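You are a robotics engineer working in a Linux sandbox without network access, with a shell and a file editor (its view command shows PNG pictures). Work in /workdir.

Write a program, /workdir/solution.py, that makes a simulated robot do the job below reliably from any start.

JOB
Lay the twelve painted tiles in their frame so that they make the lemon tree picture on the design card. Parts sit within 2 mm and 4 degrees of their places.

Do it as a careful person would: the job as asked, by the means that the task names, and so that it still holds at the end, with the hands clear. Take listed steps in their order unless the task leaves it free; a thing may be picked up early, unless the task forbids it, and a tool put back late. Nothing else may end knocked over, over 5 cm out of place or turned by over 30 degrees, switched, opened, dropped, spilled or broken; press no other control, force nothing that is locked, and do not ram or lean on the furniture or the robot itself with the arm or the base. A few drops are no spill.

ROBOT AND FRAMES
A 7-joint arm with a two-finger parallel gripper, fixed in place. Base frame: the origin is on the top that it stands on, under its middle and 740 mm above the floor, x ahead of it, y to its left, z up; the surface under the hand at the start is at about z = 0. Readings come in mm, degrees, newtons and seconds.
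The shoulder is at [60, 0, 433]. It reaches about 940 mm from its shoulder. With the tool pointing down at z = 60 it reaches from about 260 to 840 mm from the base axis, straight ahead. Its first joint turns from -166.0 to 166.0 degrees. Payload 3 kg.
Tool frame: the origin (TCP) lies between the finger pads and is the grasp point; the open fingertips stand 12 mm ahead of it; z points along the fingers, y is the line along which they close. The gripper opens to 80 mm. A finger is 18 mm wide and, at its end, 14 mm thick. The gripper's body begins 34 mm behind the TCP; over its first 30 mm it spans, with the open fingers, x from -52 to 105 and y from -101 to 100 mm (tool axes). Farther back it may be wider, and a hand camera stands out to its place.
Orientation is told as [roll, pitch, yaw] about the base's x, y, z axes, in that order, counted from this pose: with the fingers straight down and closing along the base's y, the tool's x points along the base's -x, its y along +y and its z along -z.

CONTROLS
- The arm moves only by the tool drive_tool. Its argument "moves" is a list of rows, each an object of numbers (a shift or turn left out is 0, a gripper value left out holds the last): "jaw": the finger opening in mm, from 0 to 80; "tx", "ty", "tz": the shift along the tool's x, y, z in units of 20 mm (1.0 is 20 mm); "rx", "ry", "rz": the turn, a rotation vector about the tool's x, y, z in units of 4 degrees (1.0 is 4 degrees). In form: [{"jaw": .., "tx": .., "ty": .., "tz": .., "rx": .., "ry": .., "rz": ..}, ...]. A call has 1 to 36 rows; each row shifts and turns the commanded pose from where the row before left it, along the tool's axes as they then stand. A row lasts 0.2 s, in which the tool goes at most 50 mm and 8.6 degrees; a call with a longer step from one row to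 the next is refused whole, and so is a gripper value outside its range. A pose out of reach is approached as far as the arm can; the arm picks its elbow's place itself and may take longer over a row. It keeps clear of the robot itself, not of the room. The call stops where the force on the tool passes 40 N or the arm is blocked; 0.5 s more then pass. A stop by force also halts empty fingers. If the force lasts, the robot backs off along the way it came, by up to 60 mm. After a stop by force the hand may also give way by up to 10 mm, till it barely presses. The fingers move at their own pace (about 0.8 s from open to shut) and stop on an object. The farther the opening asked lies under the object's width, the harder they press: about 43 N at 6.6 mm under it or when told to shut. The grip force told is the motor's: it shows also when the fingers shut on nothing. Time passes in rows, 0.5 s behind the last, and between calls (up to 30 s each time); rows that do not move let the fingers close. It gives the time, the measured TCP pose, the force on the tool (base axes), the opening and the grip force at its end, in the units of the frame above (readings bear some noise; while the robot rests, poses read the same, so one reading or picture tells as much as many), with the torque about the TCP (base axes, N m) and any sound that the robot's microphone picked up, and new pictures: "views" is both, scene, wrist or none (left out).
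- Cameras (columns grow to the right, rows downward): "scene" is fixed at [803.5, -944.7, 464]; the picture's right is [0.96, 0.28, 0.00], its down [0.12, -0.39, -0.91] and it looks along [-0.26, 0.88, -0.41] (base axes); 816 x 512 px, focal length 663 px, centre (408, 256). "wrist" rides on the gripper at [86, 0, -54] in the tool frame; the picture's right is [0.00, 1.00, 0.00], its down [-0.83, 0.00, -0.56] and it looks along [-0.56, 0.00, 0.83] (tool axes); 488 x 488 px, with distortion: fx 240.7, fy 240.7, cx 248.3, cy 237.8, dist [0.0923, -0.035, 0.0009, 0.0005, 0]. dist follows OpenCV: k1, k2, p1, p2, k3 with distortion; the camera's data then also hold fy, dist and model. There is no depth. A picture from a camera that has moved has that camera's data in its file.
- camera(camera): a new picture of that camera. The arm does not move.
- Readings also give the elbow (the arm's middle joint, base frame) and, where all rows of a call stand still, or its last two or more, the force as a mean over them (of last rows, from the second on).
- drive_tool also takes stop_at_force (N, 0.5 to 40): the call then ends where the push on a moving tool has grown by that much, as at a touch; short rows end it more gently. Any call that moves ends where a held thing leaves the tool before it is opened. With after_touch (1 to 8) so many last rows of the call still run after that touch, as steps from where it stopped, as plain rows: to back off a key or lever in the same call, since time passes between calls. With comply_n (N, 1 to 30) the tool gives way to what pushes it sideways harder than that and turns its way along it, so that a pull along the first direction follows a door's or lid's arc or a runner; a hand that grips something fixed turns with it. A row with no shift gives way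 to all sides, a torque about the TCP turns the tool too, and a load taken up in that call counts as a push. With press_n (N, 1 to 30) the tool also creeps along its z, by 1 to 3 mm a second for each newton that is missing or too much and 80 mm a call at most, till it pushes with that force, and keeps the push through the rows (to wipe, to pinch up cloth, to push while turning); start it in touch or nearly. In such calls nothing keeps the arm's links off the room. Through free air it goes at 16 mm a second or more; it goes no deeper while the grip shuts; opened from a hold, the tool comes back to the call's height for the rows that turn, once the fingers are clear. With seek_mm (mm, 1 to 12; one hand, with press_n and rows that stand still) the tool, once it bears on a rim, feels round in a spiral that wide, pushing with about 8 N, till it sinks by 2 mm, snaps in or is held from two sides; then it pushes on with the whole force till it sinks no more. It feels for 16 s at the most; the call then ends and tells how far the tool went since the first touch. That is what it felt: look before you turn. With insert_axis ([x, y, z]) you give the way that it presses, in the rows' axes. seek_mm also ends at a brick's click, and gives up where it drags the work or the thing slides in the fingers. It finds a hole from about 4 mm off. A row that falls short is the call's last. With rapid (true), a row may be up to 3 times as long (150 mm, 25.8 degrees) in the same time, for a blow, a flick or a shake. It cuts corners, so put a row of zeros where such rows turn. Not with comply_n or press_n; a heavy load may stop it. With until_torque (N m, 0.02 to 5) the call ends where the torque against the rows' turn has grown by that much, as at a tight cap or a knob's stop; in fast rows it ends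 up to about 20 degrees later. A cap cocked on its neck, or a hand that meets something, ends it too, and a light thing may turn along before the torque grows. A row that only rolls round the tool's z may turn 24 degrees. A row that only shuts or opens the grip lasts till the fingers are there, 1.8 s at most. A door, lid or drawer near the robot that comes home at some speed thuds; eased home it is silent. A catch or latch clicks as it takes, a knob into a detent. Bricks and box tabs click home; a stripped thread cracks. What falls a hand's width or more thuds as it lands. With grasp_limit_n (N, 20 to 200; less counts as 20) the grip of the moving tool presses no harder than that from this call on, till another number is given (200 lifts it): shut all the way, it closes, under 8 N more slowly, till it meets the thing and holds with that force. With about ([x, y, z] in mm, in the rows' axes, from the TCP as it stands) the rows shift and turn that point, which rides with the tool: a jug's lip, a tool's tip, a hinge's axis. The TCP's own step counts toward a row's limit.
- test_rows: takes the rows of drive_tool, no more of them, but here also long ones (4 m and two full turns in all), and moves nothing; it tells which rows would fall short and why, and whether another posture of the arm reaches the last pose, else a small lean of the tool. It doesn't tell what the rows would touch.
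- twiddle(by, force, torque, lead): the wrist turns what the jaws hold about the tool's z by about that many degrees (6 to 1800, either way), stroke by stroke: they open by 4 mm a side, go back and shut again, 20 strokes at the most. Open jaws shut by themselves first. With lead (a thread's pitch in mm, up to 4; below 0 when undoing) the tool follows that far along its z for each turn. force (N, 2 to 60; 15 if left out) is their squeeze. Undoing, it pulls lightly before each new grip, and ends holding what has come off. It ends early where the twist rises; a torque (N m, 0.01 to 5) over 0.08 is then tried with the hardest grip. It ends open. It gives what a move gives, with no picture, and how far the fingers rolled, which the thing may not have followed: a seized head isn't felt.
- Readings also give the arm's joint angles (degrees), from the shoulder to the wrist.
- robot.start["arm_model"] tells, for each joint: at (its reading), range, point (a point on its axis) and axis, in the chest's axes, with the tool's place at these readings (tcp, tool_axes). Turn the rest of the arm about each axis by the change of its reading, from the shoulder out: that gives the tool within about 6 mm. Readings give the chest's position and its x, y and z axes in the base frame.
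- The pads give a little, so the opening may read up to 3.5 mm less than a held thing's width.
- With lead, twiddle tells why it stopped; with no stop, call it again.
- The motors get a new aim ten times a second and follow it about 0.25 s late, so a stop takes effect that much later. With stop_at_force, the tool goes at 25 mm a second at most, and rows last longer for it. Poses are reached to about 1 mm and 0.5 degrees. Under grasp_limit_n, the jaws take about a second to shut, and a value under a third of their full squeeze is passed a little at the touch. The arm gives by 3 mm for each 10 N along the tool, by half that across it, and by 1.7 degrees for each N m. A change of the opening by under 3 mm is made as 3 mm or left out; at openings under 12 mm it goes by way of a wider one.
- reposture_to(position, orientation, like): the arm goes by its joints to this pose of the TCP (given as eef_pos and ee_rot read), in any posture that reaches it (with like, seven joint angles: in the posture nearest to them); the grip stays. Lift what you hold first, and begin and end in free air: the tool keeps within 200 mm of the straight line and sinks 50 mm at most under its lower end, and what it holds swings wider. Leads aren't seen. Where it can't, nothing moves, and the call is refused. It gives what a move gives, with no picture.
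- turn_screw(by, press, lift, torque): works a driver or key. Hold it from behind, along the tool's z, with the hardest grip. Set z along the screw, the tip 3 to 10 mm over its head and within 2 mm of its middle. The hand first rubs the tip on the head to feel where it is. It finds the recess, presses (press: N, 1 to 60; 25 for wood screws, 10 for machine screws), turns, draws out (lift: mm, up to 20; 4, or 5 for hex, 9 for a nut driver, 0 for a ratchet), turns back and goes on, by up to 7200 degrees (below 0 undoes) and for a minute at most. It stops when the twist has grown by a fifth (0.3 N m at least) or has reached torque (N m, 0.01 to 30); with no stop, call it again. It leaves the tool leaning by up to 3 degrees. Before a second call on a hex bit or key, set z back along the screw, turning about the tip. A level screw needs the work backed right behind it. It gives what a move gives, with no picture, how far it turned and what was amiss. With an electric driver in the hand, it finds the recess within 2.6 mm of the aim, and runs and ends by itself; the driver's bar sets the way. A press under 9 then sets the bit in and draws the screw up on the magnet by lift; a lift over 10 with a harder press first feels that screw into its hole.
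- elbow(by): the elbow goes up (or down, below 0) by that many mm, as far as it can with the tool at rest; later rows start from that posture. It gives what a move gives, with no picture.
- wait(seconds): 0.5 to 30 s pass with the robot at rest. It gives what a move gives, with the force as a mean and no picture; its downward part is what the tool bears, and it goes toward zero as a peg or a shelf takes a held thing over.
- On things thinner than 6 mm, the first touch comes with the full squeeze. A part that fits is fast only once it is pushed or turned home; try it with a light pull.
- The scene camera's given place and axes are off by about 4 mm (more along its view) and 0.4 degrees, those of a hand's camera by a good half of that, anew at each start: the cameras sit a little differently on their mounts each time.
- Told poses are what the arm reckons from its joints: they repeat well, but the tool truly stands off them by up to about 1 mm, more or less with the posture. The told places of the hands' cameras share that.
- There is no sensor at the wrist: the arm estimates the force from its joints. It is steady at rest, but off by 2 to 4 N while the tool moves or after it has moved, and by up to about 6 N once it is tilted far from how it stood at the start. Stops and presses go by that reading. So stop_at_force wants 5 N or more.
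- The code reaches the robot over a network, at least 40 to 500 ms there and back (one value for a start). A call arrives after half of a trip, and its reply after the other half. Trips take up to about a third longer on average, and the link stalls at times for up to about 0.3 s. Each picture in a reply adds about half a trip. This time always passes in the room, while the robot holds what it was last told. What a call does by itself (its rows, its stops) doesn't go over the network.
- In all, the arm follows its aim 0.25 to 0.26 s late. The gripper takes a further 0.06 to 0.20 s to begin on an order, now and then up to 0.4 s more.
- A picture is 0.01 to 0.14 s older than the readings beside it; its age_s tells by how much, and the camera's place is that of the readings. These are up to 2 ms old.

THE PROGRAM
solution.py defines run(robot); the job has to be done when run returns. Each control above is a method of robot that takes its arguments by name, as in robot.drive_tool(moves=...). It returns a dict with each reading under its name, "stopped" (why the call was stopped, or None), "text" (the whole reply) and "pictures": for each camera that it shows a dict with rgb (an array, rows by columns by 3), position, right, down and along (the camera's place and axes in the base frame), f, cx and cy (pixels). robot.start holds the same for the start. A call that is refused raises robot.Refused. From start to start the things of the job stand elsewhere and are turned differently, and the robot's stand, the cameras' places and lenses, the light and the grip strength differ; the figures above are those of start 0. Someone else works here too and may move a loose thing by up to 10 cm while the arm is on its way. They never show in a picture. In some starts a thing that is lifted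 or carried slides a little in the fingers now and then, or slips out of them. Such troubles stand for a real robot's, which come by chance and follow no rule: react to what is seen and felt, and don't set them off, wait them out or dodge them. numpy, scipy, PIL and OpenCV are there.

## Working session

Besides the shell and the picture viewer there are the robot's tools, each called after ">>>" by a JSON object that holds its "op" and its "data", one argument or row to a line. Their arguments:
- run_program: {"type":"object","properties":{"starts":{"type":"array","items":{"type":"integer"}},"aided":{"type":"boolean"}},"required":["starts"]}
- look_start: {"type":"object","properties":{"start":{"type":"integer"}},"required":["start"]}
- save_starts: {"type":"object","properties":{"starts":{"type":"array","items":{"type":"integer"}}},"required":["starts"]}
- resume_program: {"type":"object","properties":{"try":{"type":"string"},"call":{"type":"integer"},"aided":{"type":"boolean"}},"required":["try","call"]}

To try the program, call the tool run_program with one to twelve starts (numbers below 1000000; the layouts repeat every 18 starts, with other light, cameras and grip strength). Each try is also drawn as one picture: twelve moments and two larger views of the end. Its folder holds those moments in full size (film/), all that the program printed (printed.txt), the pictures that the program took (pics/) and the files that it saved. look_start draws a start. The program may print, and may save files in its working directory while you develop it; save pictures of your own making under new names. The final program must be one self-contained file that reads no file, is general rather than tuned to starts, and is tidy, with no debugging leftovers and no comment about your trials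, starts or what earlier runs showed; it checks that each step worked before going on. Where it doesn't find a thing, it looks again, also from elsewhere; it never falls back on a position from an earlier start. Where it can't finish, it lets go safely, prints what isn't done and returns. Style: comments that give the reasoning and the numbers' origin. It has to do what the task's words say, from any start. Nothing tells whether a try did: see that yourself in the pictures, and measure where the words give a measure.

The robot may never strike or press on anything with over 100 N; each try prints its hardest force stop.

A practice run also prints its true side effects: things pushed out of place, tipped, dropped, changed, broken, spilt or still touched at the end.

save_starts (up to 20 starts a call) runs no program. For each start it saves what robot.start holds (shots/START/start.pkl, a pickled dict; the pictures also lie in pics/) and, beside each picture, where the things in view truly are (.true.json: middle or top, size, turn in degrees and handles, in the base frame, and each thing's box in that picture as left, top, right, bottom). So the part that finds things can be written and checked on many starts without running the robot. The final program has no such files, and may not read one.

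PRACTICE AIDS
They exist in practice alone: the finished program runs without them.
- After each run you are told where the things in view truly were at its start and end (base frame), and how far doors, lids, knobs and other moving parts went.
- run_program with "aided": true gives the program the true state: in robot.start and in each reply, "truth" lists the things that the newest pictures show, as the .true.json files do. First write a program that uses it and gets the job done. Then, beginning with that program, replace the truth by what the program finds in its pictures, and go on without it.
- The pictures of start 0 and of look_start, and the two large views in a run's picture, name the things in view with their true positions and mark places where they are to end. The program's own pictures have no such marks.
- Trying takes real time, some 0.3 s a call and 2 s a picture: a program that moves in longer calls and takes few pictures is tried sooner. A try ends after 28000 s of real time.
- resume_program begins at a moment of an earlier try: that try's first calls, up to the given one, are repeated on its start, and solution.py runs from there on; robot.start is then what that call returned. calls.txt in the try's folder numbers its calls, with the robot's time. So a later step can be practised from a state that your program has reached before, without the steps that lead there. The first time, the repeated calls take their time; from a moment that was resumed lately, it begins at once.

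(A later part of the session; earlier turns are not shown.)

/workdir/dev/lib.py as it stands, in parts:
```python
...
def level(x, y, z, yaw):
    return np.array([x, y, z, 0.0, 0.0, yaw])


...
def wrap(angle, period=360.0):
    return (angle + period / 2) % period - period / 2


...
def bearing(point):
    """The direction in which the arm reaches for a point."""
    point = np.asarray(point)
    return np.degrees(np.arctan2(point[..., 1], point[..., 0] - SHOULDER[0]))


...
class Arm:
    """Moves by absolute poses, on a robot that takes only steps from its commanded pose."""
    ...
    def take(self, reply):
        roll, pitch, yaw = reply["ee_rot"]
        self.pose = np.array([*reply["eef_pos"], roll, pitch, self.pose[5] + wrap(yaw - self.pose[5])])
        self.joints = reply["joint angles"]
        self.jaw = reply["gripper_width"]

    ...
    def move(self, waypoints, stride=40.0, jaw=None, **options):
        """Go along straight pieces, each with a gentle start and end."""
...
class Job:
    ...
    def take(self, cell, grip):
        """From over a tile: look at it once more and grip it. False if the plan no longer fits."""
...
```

>>> {"op": "run_program", "data": {
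  "starts": [0]
}}

```text
start 0: the program ran to its end; ended at 1290 s after 1007 calls; force stops 2, the hardest at 40 N; side effects: none; picture: runs/008_start0/film.png
truly, at the start (base frame, mm): tile frame middle [534.0, -112.0, 10.0], turned 46.0 degrees; painted tile middle [809.0, -359.0, 6.0], turned 31.0 degrees; painted tile middle [260.0, -29.0, 6.0], turned -82.0 degrees; painted tile middle [839.0, -259.0, 6.0], turned 136.0 degrees; painted tile middle [536.0, 153.0, 6.0], turned -55.0 degrees; painted tile middle [584.0, -339.0, 6.0], turned 32.0 degrees; painted tile middle [671.0, -369.0, 6.0], turned -134.0 degrees; painted tile middle [339.0, -91.0, 6.0], turned 50.0 degrees; painted tile middle [291.0, 140.0, 6.0], turned 22.0 degrees; painted tile middle [739.0, -212.0, 7.0], turned 89.0 degrees; painted tile middle [386.0, 29.0, 7.0], turned -78.0 degrees; painted tile middle [500.0, -427.0, 7.0], turned -124.0 degrees; painted tile middle [412.0, 132.0, 7.0], turned 131.0 degrees; design card middle [763.0, 46.0, 133.0], turned -41.0 degrees
truly, at the end (base frame, mm): tile frame middle [534.0, -112.0, 10.0], turned 46.0 degrees; painted tile middle [809.0, -359.0, 6.0], turned 31.0 degrees; painted tile middle [260.0, -29.0, 6.0], turned -82.0 degrees; painted tile middle [839.0, -259.0, 6.0], turned 136.0 degrees; painted tile middle [536.0, 153.0, 6.0], turned -55.0 degrees; painted tile middle [474.0, -175.0, 18.0], turned 46.0 degrees; painted tile middle [382.0, -214.0, 6.0], turned 47.0 degrees; painted tile middle [455.0, 78.0, 6.0], turned 47.0 degrees; painted tile middle [291.0, 140.0, 6.0], turned 22.0 degrees; painted tile middle [517.0, -215.0, 19.0], turned 46.0 degrees; painted tile middle [674.0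, -172.0, 7.0], turned 47.0 degrees; painted tile middle [596.0, -131.0, 19.0], turned 46.0 degrees; painted tile middle [639.0, -242.0, 7.0], turned 47.0 degrees; design card middle [763.0, 46.0, 133.0], turned -41.0 degrees
 [1198s] look 134 at [516.3 -60.4  68.   -1.1   0.1 139.2] q [ -38   39   21  135  -56   14 -106]
  [1198s] find_frame [] True [ 535.3 -114.6   17.5    0.1   -1.2   49. ]
  tile 7 held [  0.4   2.9  -9.3   1.3  -2.3 -88.9] stops 18.5 off [-0.2 -0.5  6.5  0.2 -0.3  0.2] grip 9.5
    [1206s] look 135 at [516.  -61.2  67.7  -1.3   0.  138.9] q [ -38   39   21  135  -56   14 -106]
  [1206s] find_frame [] True [ 535.3 -114.6   17.2    0.2   -1.2   49. ]
  tile 7 held [  0.4   2.9  -9.3   0.4  -2.4 -88.8] stops 17.9 off [ 0.3  0.4  5.9 -0.   0.2  0.1] grip 9.5
Looking again: tile 7 does not go into its pocket.
    [1226s] look 136 at [505.7 -60.6 297.5   0.2  21.7 150.1] q [ -29   -8   19  158  -26   11 -134]
  [1226s] find_frame [] True [ 536.  -114.4   18.6    0.3   -0.7   49.3]
  [1226s] note_tiles [] [1, 3, 5, 6, 7, 9, 11] []
    [1233s] look 137 at [442.4  12.3  65.8  -0.2  -0.1  49.5] q [-10  32   1 147 -57   1  -2]
  [1241s] take [6] True (53.2, array([445.4,  19.5,  12.7,   0. ,   0. ,  49.6]))
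    [1243s] look 138 at [587.2 -54.8  66.2   0.3  -0.6  49.5] q [-32  43  21 123 -42  20 -26]
  [1243s] find_frame [] True [ 534.8 -114.8   17.7   -0.8   -0.2   49. ]
  tile 7 held [-0.3  2.9 -7.6  0.   0.   0.7] stops 24.2 off [ 0.9 -0.5 12.2  0.1  0.  -0.2] grip 8.3
    [1250s] look 139 at [585.4 -54.6  65.8  -0.6  -0.2  49. ] q [-30  43  19 124 -42  19 -25]
  [1250s] find_frame [] True [ 535.  -114.6   18.3   -0.9   -0.    49. ]
  tile 7 held [-0.2  3.  -7.5  0.   0.   0.7] stops 17.9 off [-0.4 -0.1  5.9  0.  -0.1  0.2] grip 8.3
    [1258s] look 140 at [586.4 -55.1  66.4  -1.    0.   49. ] q [-29  42  18 124 -42  19 -25]
  [1258s] find_frame [] True [ 534.7 -114.9   18.    -0.9    0.1   49. ]
  tile 7 held [-0.1  2.9 -7.5  0.   0.   1. ] stops 18.2 off [ 0.6 -0.1  6.2 -0.4  0.  -0.1] grip 8.3
    [1265s] look 141 at [586.1 -54.9  66.2  -0.6   0.1  48.8] q [-29  42  18 124 -41  19 -26]
  [1265s] find_frame [] True [ 534.7 -115.1   17.7   -0.9    0.    49. ]
  tile 7 held [-0.2  2.9 -7.5  0.   0.   1. ] stops 18.7 off [-0.  -0.1  6.7 -0.   0.1 -0.1] grip 8.3
    [1272s] look 142 at [585.8 -54.9  65.7  -0.6  -0.1  49.3] q [-29  42  18 124 -40  19 -26]
  [1272s] find_frame [] True [ 534.8 -114.8   17.6   -0.9   -0.1   49. ]
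  tile 7 held [-0.   3.  -7.5  0.   0.   1. ] stops 18.6 off [ 0.3 -0.   6.6  0.   0.  -0.2] grip 8.3
Looking again: tile 7 does not go into its pocket.
Not done: tiles [1, 2, 3, 4, 6, 7, 8, 10, 12] (counted row by row) are not in their places.
```

```bash
cd /workdir && head -70 runs/008_start0/printed.txt | cut -c1-200; grep -n -B3 -A3 STOP runs/008_start0/printed.txt | cut -c1-260
```

```text
    [4s] look 1 at [674.4 -46.6 307.3  -7.2 -22.7  58.4] q [-10  15   4 122  34  30 -90]
    [6s] look 2 at [673.7 -46.5 362.1  -5.6 -12.7  58.2] q [ -5  11  -1 118  14  41 -73]
  [6s] read_card [] None [744.4  20.7 126.5  60.    0.  -40.8]
    [12s] look 3 at [581.8 -80.1 298.    0.2  22.1  30.1] q [  3  16  -8 116 -11  67 -29]
  [12s] find_frame [] True [ 533.9 -114.8   20.1    0.    -0.3   46.4]
  [12s] note_tiles [] [0, 1, 2, 3, 4, 5, 6, 8, 9, 10, 11] [7]
    [21s] look 4 at [344.6 135.  297.3  -0.3  21.8  -0.1] q [ 17 -16   5 156  10  62  15]
  [21s] find_frame [] True [ 532.5 -113.3   19.9    0.2   -0.3   46.4]
  [21s] note_tiles [] [7] []
    [25s] look 5 at [585.3 -83.  146.5   0.2  22.   29.9] q [  1  33  -7 116 -11  50 -26]
  [25s] find_frame [] True [ 533.7 -115.    20.     0.1   -0.1   46.4]
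    [30s] look 6 at [ 563.3 -166.6  147.3   -0.1   22.   -60. ] q [-10  33 -12 116  26  52  19]
  [30s] find_frame [] True [ 532.7 -113.2   19.7   -0.1   -0.    46.4]
    [36s] look 7 at [502.7 -61.5 147.7  -0.1  22.  120.5] q [  8  21 -19 144 -77  10 -54]
  [36s] find_frame [] True [ 535.8 -113.9   20.     0.3    0.1   46.4]
  [36s] calibrate [] None ([1.77, 1.0, 2.25, 0.1, 0.47, -2.83], array([ 534.1, -113.4,   18. ,    0. ,    0. ,   49.3]))
    [40s] look 8 at [337.3 -92.9  63.9   0.   -0.1 140.2] q [ -25   34   -6  143 -131   -4  -38]
  [48s] take [6] True (53.2, array([337.4, -93.1,  12.7,   0. ,   0. ,  53.2]))
    [51s] look 9 at [515.4 -59.   63.7  -0.1   0.2 139.2] q [  13   54  -30  107 -133  -33   -8]
  [51s] find_frame [] True [ 535.4 -114.5   17.9    0.    -1.    49.1]
  tile 7 held [ -0.    2.9  -5.7   0.    0.  -89.4] stops 16.4 off [ 1.2  1.3  4.4 -0.3  0.6  0.2] grip 6.3
    [63s] look 10 at [515.2 -59.4  64.4  -0.1  -0.1 139.1] q [   3   51  -16  104 -154  -29   10]
  tile 7 lies [-0.   0.1  0.4 -0.6 -0.8  0.1]
    REFUSED [[ 740.3 -215.2   64.     0.     0.    89.3]
 [ 740.3 -215.2   19.     0.     0.    89.3]]
    REFUSED [[ 583.9 -342.4   64.     0.     0.   121.8]
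 [ 583.9 -342.4   19.     0.     0.   121.8]]
    REFUSED [[ 740.3 -215.2   64.     0.     0.   179.3]
 [ 740.3 -215.2   19.     0.     0.   179.3]]
    [68s] look 11 at [410.2 131.7  64.5   0.1  -0.1 131.6] q [  32   42  -20  126 -135  -19   23]
  [76s] take [11] True (53.2, array([410. , 128.5,  13.7,  -1.1,   0.2, 134.2]))
    REFUSED [[598.5 -49.7  66.3   0.   -1.   49.1]
 [668.5 -49.7  66.3   0.   -1.   49.1]]
Looking again: the pocket of tile 12 is out of reach.
    REFUSED [[380.  180.2 297.7   0.   22.  120. ]]
    REFUSED [[409.8 188.2 297.7   0.   22.   90. ]]
    REFUSED [[439.6 180.2 297.7   0.   22.   60. ]]
    REFUSED [[461.3 158.5 297.7   0.   22.   30. ]]
    REFUSED [[469.3 128.7 297.7   0.   22.    0. ]]
    REFUSED [[461.3  98.9 297.7   0.   22.  -30. ]]
    REFUSED [[439.6  77.2 297.7   0.   22.  -60. ]]
    REFUSED [[409.8  69.2 297.7   0.   22.  -90. ]]
    REFUSED [[409.  120.8 303.5  -1.4  10.1 149.3]]
    REFUSED [[418.4 125.7 303.5   1.6  10.1  90.8]]
    REFUSED [[412.8 137.3 303.5   1.6  10.1 180.8]]
    REFUSED [[401.9 129.5 303.5  -1.4  10.1  59.3]]
    REFUSED [[389.7 118.2 302.8  -4.4  10.7 117.9]]
    REFUSED [[429.7 141.9 302.7   4.6  10.8 122.2]]
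    REFUSED [[406.8 120.1 303.5   1.6  10.1   0.8]]
    REFUSED [[399.3 148.8 302.8  -4.4  10.7  27.9]]
    REFUSED [[423.  108.8 302.7   4.6  10.8  32.2]]
    REFUSED [[410.6 136.6 303.5  -1.4  10.1 -30.7]]
    REFUSED [[419.8 166.1 301.1   7.3  12.2 153.6]]
    REFUSED [[373.5 137.8 301.3  -7.1  12.1  86.5]]
    REFUSED [[447.2 118.7 301.1   7.3  12.2  63.6]]
    REFUSED [[380.  180.2 392.7   0.   22.  120. ]]
    REFUSED [[358.3 158.5 392.7   0.   22.  150. ]]
    REFUSED [[409.8 188.2 392.7   0.   22.   90. ]]
    REFUSED [[458.  150.6 298.9   9.6  14.2  94.9]]
    REFUSED [[439.6 180.2 392.7   0.   22.   60. ]]
    REFUSED [[387.9 176.9 298.9   9.6  14.2 184.9]]
    REFUSED [[418.9 165.  301.3  -7.1  12.1  -3.5]]
    REFUSED [[429.9 139.2 302.8  -4.4  10.7 -62.1]]
    REFUSED [[389.9 115.5 302.7   4.6  10.8 -57.8]]
    REFUSED [[379.1 170.4 299.2  -9.5  14.   55.2]]
    REFUSED [[461.3 158.5 392.7   0.   22.   30. ]]
    REFUSED [[399.8  91.3 301.1   7.3  12.2 -26.4]]
    REFUSED [[469.3 128.7 392.7   0.   22.    0. ]]
    REFUSED [[439.9 187.9 296.2  11.4  16.7 126. ]]
    REFUSED [[401.6 248.2 279.   -2.1  33.9  88.7]]
364-  [661s] inspect [6] None {4}
365-    [663s] look 74 at [633.2 -83.7  79.9   0.1  22.1  59.6] q [  4  45  -9 108 -21  40 -45]
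366-  [663s] inspect [10] None {4}
367:    STOP stopped in row 9: the force on the tool passed its limit at 40 N (the readings are from after the stop); the commanded pose is now the measured one [558.2 -98.1  38.7   0.   14.6 -41.4] [-0.9, -1.6, 0.9]
368-    [677s] look 75 at [ 609.2 -127.9   92.4    0.2   22.1  -29.8] q [ -6  46  -9 102  16  55   5]
369-  [677s] inspect [6] None {4}
370-    [691s] look 76 at [ 606.1 -197.6   96.5    0.    22.   -90. ] q [-14  44 -10 107  40  46  36]
371-  [691s] inspect [10] None {4}
372-    [704s] look 77 at [ 559.1 -157.3   92.5   -0.2   22.3  -90.1] q [-13  38  -7 120  43  39  33]
373-  [704s] inspect [6] None {4}
374:    STOP stopped in row 1: the force on the tool passed its limit at 40 N (the readings are from after the stop); the commanded pose is now the measured one [ 613.  -140.2   37.3    0.     0.  -104.1] [-1.2, 0.3, 4.3]
375-Looking again: tile 11 would not slide.
376-    [718s] look 78 at [ 612.2 -199.7  298.1   -0.1   22.   -90. ] q [ -7  22 -20 109  30  64  47]
377-  [718s] find_frame [] True [ 532.8 -117.4   18.6   -0.2   -0.1   49.2]
```

View /workdir/runs/008_start0/film.png

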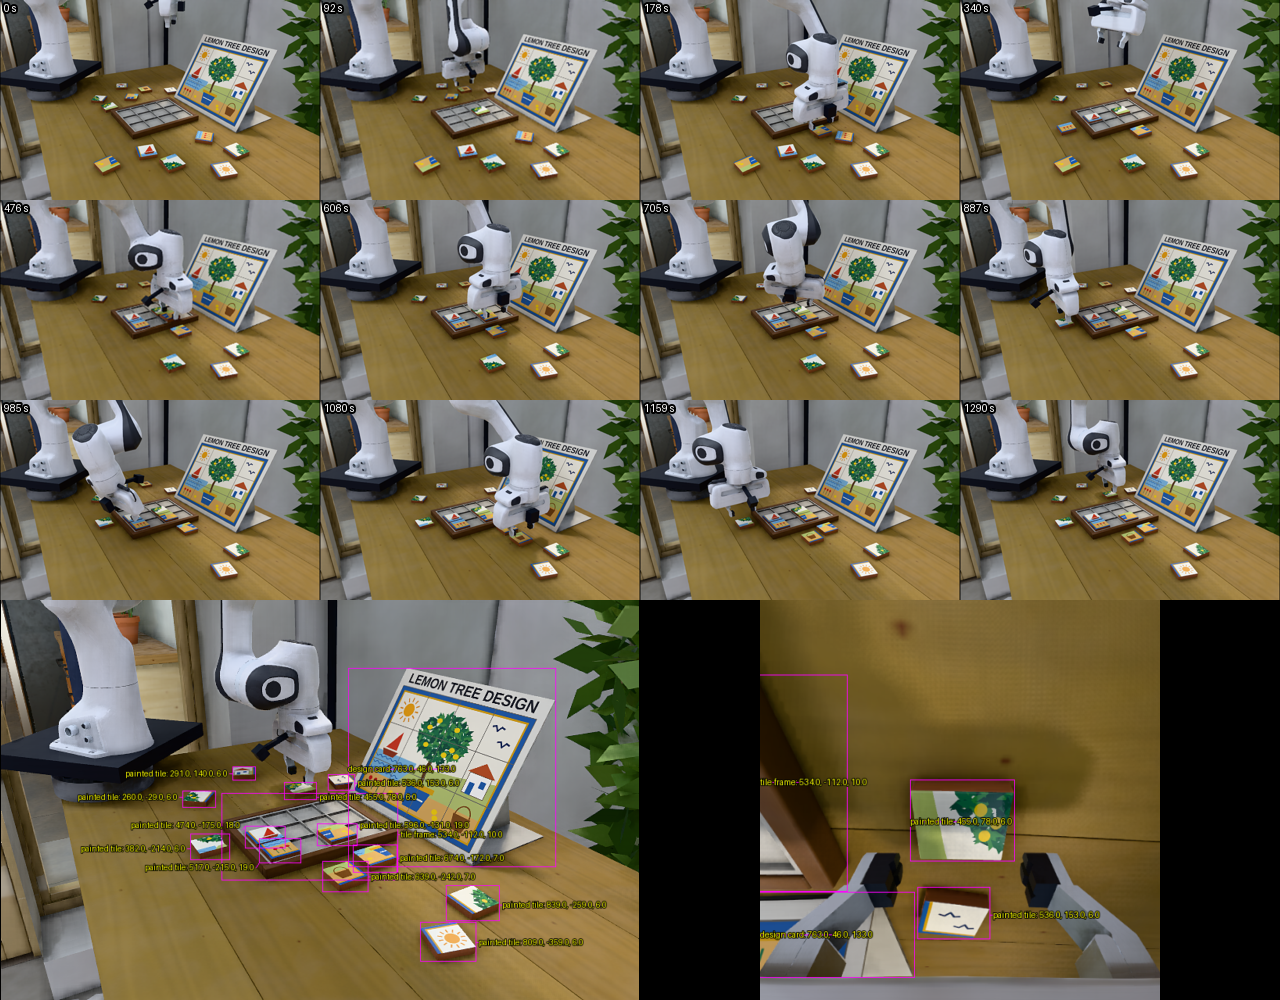

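```bash
cd /workdir && cat dev/lib.py > solution.py && cat >> solution.py <<'EOF'

def run(robot):
    np.set_printoptions(precision=1,suppress=True,linewidth=160)
    a=Arm(robot)
    def say(t,r=None):
        r=r or robot.wait(seconds=.5); a.take(r); print(t,r['time'],a.pose,'q',np.round(a.joints).astype(int),'elbow',r['elbow'],r['stopped'] or '')
    def like(p):
        b=float(bearing(p)); return [b,a.joints[1],0,a.joints[3],0,0,b-p[5]]
    def rep(p):
        try:
            r=robot.reposture_to(position=[float(x) for x in p[:3]],orientation=[float(p[3]),float(p[4]),float(wrap(p[5]))],like=[float(x) for x in like(p)]); a.pose=p; say('reposture',r); a.aim=a.pose.copy(); return r
        except robot.Refused as e: print('refused',e)
    a.move([level(400,-200,320,0)]); a.move([level(400,-200,70,-30)]); say('start')
    for y in (30,90,150): a.move([level(400,-200,70,y)]); say('yaw')
    r=robot.elbow(by=100); say('elbow',r); print(r['text'][:300])
    a.move([level(400,-200,70,-120)]); say('yaw back')
    r=robot.elbow(by=100); say('elbow',r)
    a.move([level(400,-200,70,150)]); say('yaw')
    r=rep(a.aim.copy()); print(r['text'][:400])
    a.move([level(330,-60,70,-100)]); say('near')
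    rep(a.aim.copy())
    a.move([level(330,-60,70,170)]); say('near yaw')
    r=robot.elbow(by=100); say('elbow',r)
    a.move([level(680,-380,70,-100)]); say('far')
    a.move([level(680,-380,70,150)]); say('far yaw')
    a.move([level(400,-200,70,-100)]); say('mid')
    rep(level(400,-200,70,150)); rep(level(680,-380,70,0)); rep(level(330,-60,70,100)); rep(level(400,-200,70,100))
    for i in range(3):
        a.move([level(680,-380,70,-100)]); say('far')
        a.move([level(400,-200,70,-100)]); say('mid')
        a.move([level(400,-200,70,140)]); say('mid yaw')
        a.move([level(680,-380,70,140)]); say('far')
EOF
```

```text
(no output)
```

>>> {"op": "run_program", "data": {
  "starts": [0],
  "aided": true
}}

```text
start 0: the program ran to its end; ended at 181 s after 56 calls; force stops 1, the hardest at 70 N; side effects: none; picture: runs/009_start0/film.png
truly, at the start (base frame, mm): tile frame middle [534.0, -112.0, 10.0], turned 46.0 degrees; painted tile middle [809.0, -359.0, 6.0], turned 31.0 degrees; painted tile middle [260.0, -29.0, 6.0], turned -82.0 degrees; painted tile middle [839.0, -259.0, 6.0], turned 136.0 degrees; painted tile middle [536.0, 153.0, 6.0], turned -55.0 degrees; painted tile middle [584.0, -339.0, 6.0], turned 32.0 degrees; painted tile middle [671.0, -369.0, 6.0], turned -134.0 degrees; painted tile middle [339.0, -91.0, 6.0], turned 50.0 degrees; painted tile middle [291.0, 140.0, 6.0], turned 22.0 degrees; painted tile middle [739.0, -212.0, 7.0], turned 89.0 degrees; painted tile middle [386.0, 29.0, 7.0], turned -78.0 degrees; painted tile middle [500.0, -427.0, 7.0], turned -124.0 degrees; painted tile middle [412.0, 132.0, 7.0], turned 131.0 degrees; design card middle [763.0, 46.0, 133.0], turned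 -41.0 degrees
truly, at the end (base frame, mm): tile frame middle [493.0, -61.0, 10.0], turned 28.0 degrees; painted tile middle [809.0, -359.0, 6.0], turned 31.0 degrees; painted tile middle [245.0, -21.0, 6.0], turned -87.0 degrees; painted tile middle [839.0, -259.0, 6.0], turned 136.0 degrees; painted tile middle [584.0, -339.0, 6.0], turned 32.0 degrees; painted tile middle [671.0, -369.0, 6.0], turned -134.0 degrees; painted tile middle [300.0, -37.0, 6.0], turned 93.0 degrees; painted tile middle [291.0, 140.0, 6.0], turned 22.0 degrees; painted tile middle [739.0, -212.0, 7.0], turned 89.0 degrees; painted tile middle [383.0, 34.0, 7.0], turned -72.0 degrees; painted tile middle [500.0, -427.0, 7.0], turned -124.0 degrees; painted tile middle [412.0, 132.0, 7.0], turned 131.0 degrees; design card middle [763.0, 46.0, 133.0], turned -41.0 degrees
169.8] q [   2   32  -22  166  -36  -19 -152] elbow [293.0, -21.1, 661.1] 
far 72.7 [ 679.6 -380.5   68.4   -0.3    0.1 -100. ] q [ -9  70 -32  72  40  50  50] elbow [369.8, -92.0, 478.0] 
far yaw 81.4 [ 680.  -380.4   68.4   -0.1    0.4  149.6] q [ -38   63    8   75  -11   42 -176] elbow [318.9, -186.9, 502.0] 
mid 90.2 [ 399.5 -199.3   69.5    0.    -0.1 -100.1] q [  3  35 -20 143  72  12  15] elbow [305.9, -13.9, 647.1] 
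reposture 95.7 [ 400.4 -200.2   69.7    0.3    0.   149.8] q [ -31   31   -1  150   -8   -1 -173] elbow [258.0, -122.0, 661.9] 
reposture 100.0 [ 680.  -380.1   70.     0.2    0.     0. ] q [-31  63  -1  75   1  43 -32] elbow [333.0, -165.0, 503.9] 
reposture 102.6 [ 516.2 -224.3   34.5   -6.6   14.2   63.3] q [ -7  46 -19 128 -30   3 -54] elbow [335.1, -59.0, 598.7] the force on the tool passed its limit at 70 N (the readings are from after the stop); the commanded pose is now the measured one
reposture 105.0 [ 400.4 -199.8   70.6   -0.1    0.   100.1] q [ -34   31    0  150  -18   -1 -116] elbow [252.0, -130.9, 661.9] 
far 112.8 [ 678.6 -380.6   69.7    0.     0.1 -100.2] q [-10  68 -29  73  37  48  51] elbow [366.9, -98.1, 483.8] 
mid 117.0 [ 400.  -200.9   69.8    0.    -0.1 -100.2] q [ -5  34 -13 144  65   8  19] elbow [298.8, -39.0, 652.1] 
mid yaw 125.7 [ 400.2 -200.5   69.8    0.4    0.1  140.3] q [ -36   31   -1  149  -32    0 -145] elbow [248.0, -140.1, 661.0] 
far 129.9 [ 679.6 -380.7   70.     0.1    0.1  140. ] q [ -44   64   16   74  -21   44 -161] elbow [307.0, -203.0, 497.8] 
far 138.3 [ 679.6 -381.    69.8    0.    -0.1 -100. ] q [-13  67 -25  73  32  47  53] elbow [362.8, -107.0, 488.8] 
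mid 142.5 [ 400.2 -199.3   69.5    0.2    0.2 -100. ] q [-13  32  -6 145  57   4  25] elbow [289.9, -62.0, 656.0] 
mid yaw 151.1 [ 400.2 -199.2   69.5    0.     0.   139.8] q [ -43   32    3  147  -48    2 -132] elbow [234.9, -158.9, 657.9] 
far 155.3 [ 680.  -380.6   69.5    0.     0.   139.8] q [ -48   66   22   73  -28   46 -158] elbow [297.9, -215.9, 490.9] 
far 163.8 [ 679.5 -380.2   69.6   -0.1   -0.1 -100.1] q [-18  65 -19  74  24  45  57] elbow [357.1, -121.0, 495.0] 
mid 168.1 [ 400.5 -201.1   68.6    0.1    0.  -100.1] q [-21  32  -1 147  42   1  36] elbow [281.0, -85.0, 658.1] 
mid yaw 176.7 [ 400.6 -200.6   68.5   -0.1    0.   140.2] q [ -53   33   10  144  -62    6 -122] elbow [216.9, -184.1, 653.0] 
far 180.9 [ 679.1 -380.3   69.8    0.1    0.   139.7] q [ -52   68   27   73  -35   48 -155] elbow [289.1, -226.9, 486.0]
```

```bash
cd /workdir; cat runs/009_start0/printed.txt | cut -c1-330
```

```text
start 6.7 [ 399.6 -199.9   69.8    0.2    0.   -29.9] q [-23  31   0 149  35   0 -28] elbow [275.0, -92.9, 660.9] 
yaw 10.7 [ 400.1 -199.9   69.9    0.     0.2   30. ] q [-29  31   0 150   5  -1 -65] elbow [263.1, -112.9, 663.0] 
yaw 14.7 [ 400.  -199.7   69.8    0.     0.1   90. ] q [ -35   31   -1  150  -24   -1 -101] elbow [251.0, -135.0, 661.8] 
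yaw 18.7 [ 399.8 -199.9   69.8    0.3    0.   149.8] q [ -43   32    3  147  -48    2 -142] elbow [234.9, -158.1, 659.0] 
elbow 19.7 [ 399.7 -199.9   69.8    0.3    0.   149.8] q [ -43   32    3  147  -48    2 -142] elbow [234.9, -158.1, 659.0] 
time: 19.7
eef_pos: [399.7, -199.9, 69.8]
ee_rot: [0.3, 0.0, 149.8]
ft_force: [0.2, -0.2, -1.0]
moment: [-0.06, 0.04, 0.02]
gripper_width: 80.1
grip_force: 0.1
joint angles: [-43.0, 31.7, 2.9, 146.7, -48.4, 2.4, -141.9]
elbow: [234.9, -158.1, 659.0]
out of reach, approached as far as the arm can: ro
yaw back 29.0 [ 400.1 -200.2   69.9    0.1    0.2 -120.1] q [ -7  33 -12 144  64   7  40] elbow [296.9, -45.0, 654.0] 
elbow 30.3 [ 400.  -200.2   69.7    0.     0.2 -120. ] q [-17  32  -4 146  50   3  50] elbow [285.0, -73.9, 657.9] 
yaw 39.5 [ 400.5 -200.2   69.9    0.     0.1  150. ] q [ -55   33   12  144  -64    7 -131] elbow [212.8, -186.0, 653.0] 
reposture 41.9 [ 400.5 -200.5   69.8   -0.2    0.1  150.1] q [ -32   31    0  150   -7   -1 -175] elbow [257.1, -124.0, 662.0] 
time: 41.9
eef_pos: [400.5, -200.5, 69.8]
ee_rot: [-0.2, 0.1, 150.1]
ft_force: [0.0, -0.9, 0.1]
moment: [0.1, 0.01, 0.05]
gripper_width: 80.1
grip_force: 0.1
joint angles: [-32.2, 30.8, 0.0, 150.4, -7.3, -1.3, -175.0]
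elbow: [257.1, -124.0, 662.0]
chest position: [0.1, -0.1, 432.8]
chest axes: [[1.0, 0.0, 0.0], [0.0, 1.0, 0.0], [0.0, 0.0, 1.0]]
near 50.7 [ 329.8  -59.6   69.5   -0.1   -0.4 -100. ] q [-42  39  38 161  62 -27  30] elbow [280.0, -128.8, 637.1] 
reposture 52.6 [ 329.4  -59.6   69.1    0.1   -0.3 -100.1] q [-20  30  13 168  22 -19  70] elbow [281.2, -63.1, 665.1] 
near yaw 61.9 [329.8 -59.5  69.6   0.   -0.1 169.9] q [  18   39  -39  161  -62  -26 -124] elbow [313.0, 27.1, 637.1] 
elbow 63.4 [329.7 -59.6  69.5   0.   -0.1 169.8] q [   2   32  -22  166  -36  -19 -152] elbow [293.0, -21.1, 661.1] 
far 72.7 [ 679.6 -380.5   68.4   -0.3    0.1 -100. ] q [ -9  70 -32  72  40  50  50] elbow [369.8, -92.0, 478.0] 
far yaw 81.4 [ 680.  -380.4   68.4   -0.1    0.4  149.6] q [ -38   63    8   75  -11   42 -176] elbow [318.9, -186.9, 502.0] 
mid 90.2 [ 399.5 -199.3   69.5    0.    -0.1 -100.1] q [  3  35 -20 143  72  12  15] elbow [305.9, -13.9, 647.1] 
reposture 95.7 [ 400.4 -200.2   69.7    0.3    0.   149.8] q [ -31   31   -1  150   -8   -1 -173] elbow [258.0, -122.0, 661.9] 
reposture 100.0 [ 680.  -380.1   70.     0.2    0.     0. ] q [-31  63  -1  75   1  43 -32] elbow [333.0, -165.0, 503.9] 
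reposture 102.6 [ 516.2 -224.3   34.5   -6.6   14.2   63.3] q [ -7  46 -19 128 -30   3 -54] elbow [335.1, -59.0, 598.7] the force on the tool passed its limit at 70 N (the readings are from after the stop); the commanded pose is now the measured one
reposture 105.0 [ 400.4 -199.8   70.6   -0.1    0.   100.1] q [ -34   31    0  150  -18   -1 -116] elbow [252.0, -130.9, 661.9] 
far 112.8 [ 678.6 -380.6   69.7    0.     0.1 -100.2] q [-10  68 -29  73  37  48  51] elbow [366.9, -98.1, 483.8] 
mid 117.0 [ 400.  -200.9   69.8    0.    -0.1 -100.2] q [ -5  34 -13 144  65   8  19] elbow [298.8, -39.0, 652.1] 
mid yaw 125.7 [ 400.2 -200.5   69.8    0.4    0.1  140.3] q [ -36   31   -1  149  -32    0 -145] elbow [248.0, -140.1, 661.0] 
far 129.9 [ 679.6 -380.7   70.     0.1    0.1  140. ] q [ -44   64   16   74  -21   44 -161] elbow [307.0, -203.0, 497.8] 
far 138.3 [ 679.6 -381.    69.8    0.    -0.1 -100. ] q [-13  67 -25  73  32  47  53] elbow [362.8, -107.0, 488.8] 
mid 142.5 [ 400.2 -199.3   69.5    0.2    0.2 -100. ] q [-13  32  -6 145  57   4  25] elbow [289.9, -62.0, 656.0] 
mid yaw 151.1 [ 400.2 -199.2   69.5    0.     0.   139.8] q [ -43   32    3  147  -48    2 -132] elbow [234.9, -158.9, 657.9] 
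far 155.3 [ 680.  -380.6   69.5    0.     0.   139.8] q [ -48   66   22   73  -28   46 -158] elbow [297.9, -215.9, 490.9] 
far 163.8 [ 679.5 -380.2   69.6   -0.1   -0.1 -100.1] q [-18  65 -19  74  24  45  57] elbow [357.1, -121.0, 495.0] 
mid 168.1 [ 400.5 -201.1   68.6    0.1    0.  -100.1] q [-21  32  -1 147  42   1  36] elbow [281.0, -85.0, 658.1] 
mid yaw 176.7 [ 400.6 -200.6   68.5   -0.1    0.   140.2] q [ -53   33   10  144  -62    6 -122] elbow [216.9, -184.1, 653.0] 
far 180.9 [ 679.1 -380.3   69.8    0.1    0.   139.7] q [ -52   68   27   73  -35   48 -155] elbow [289.1, -226.9, 486.0] 
```

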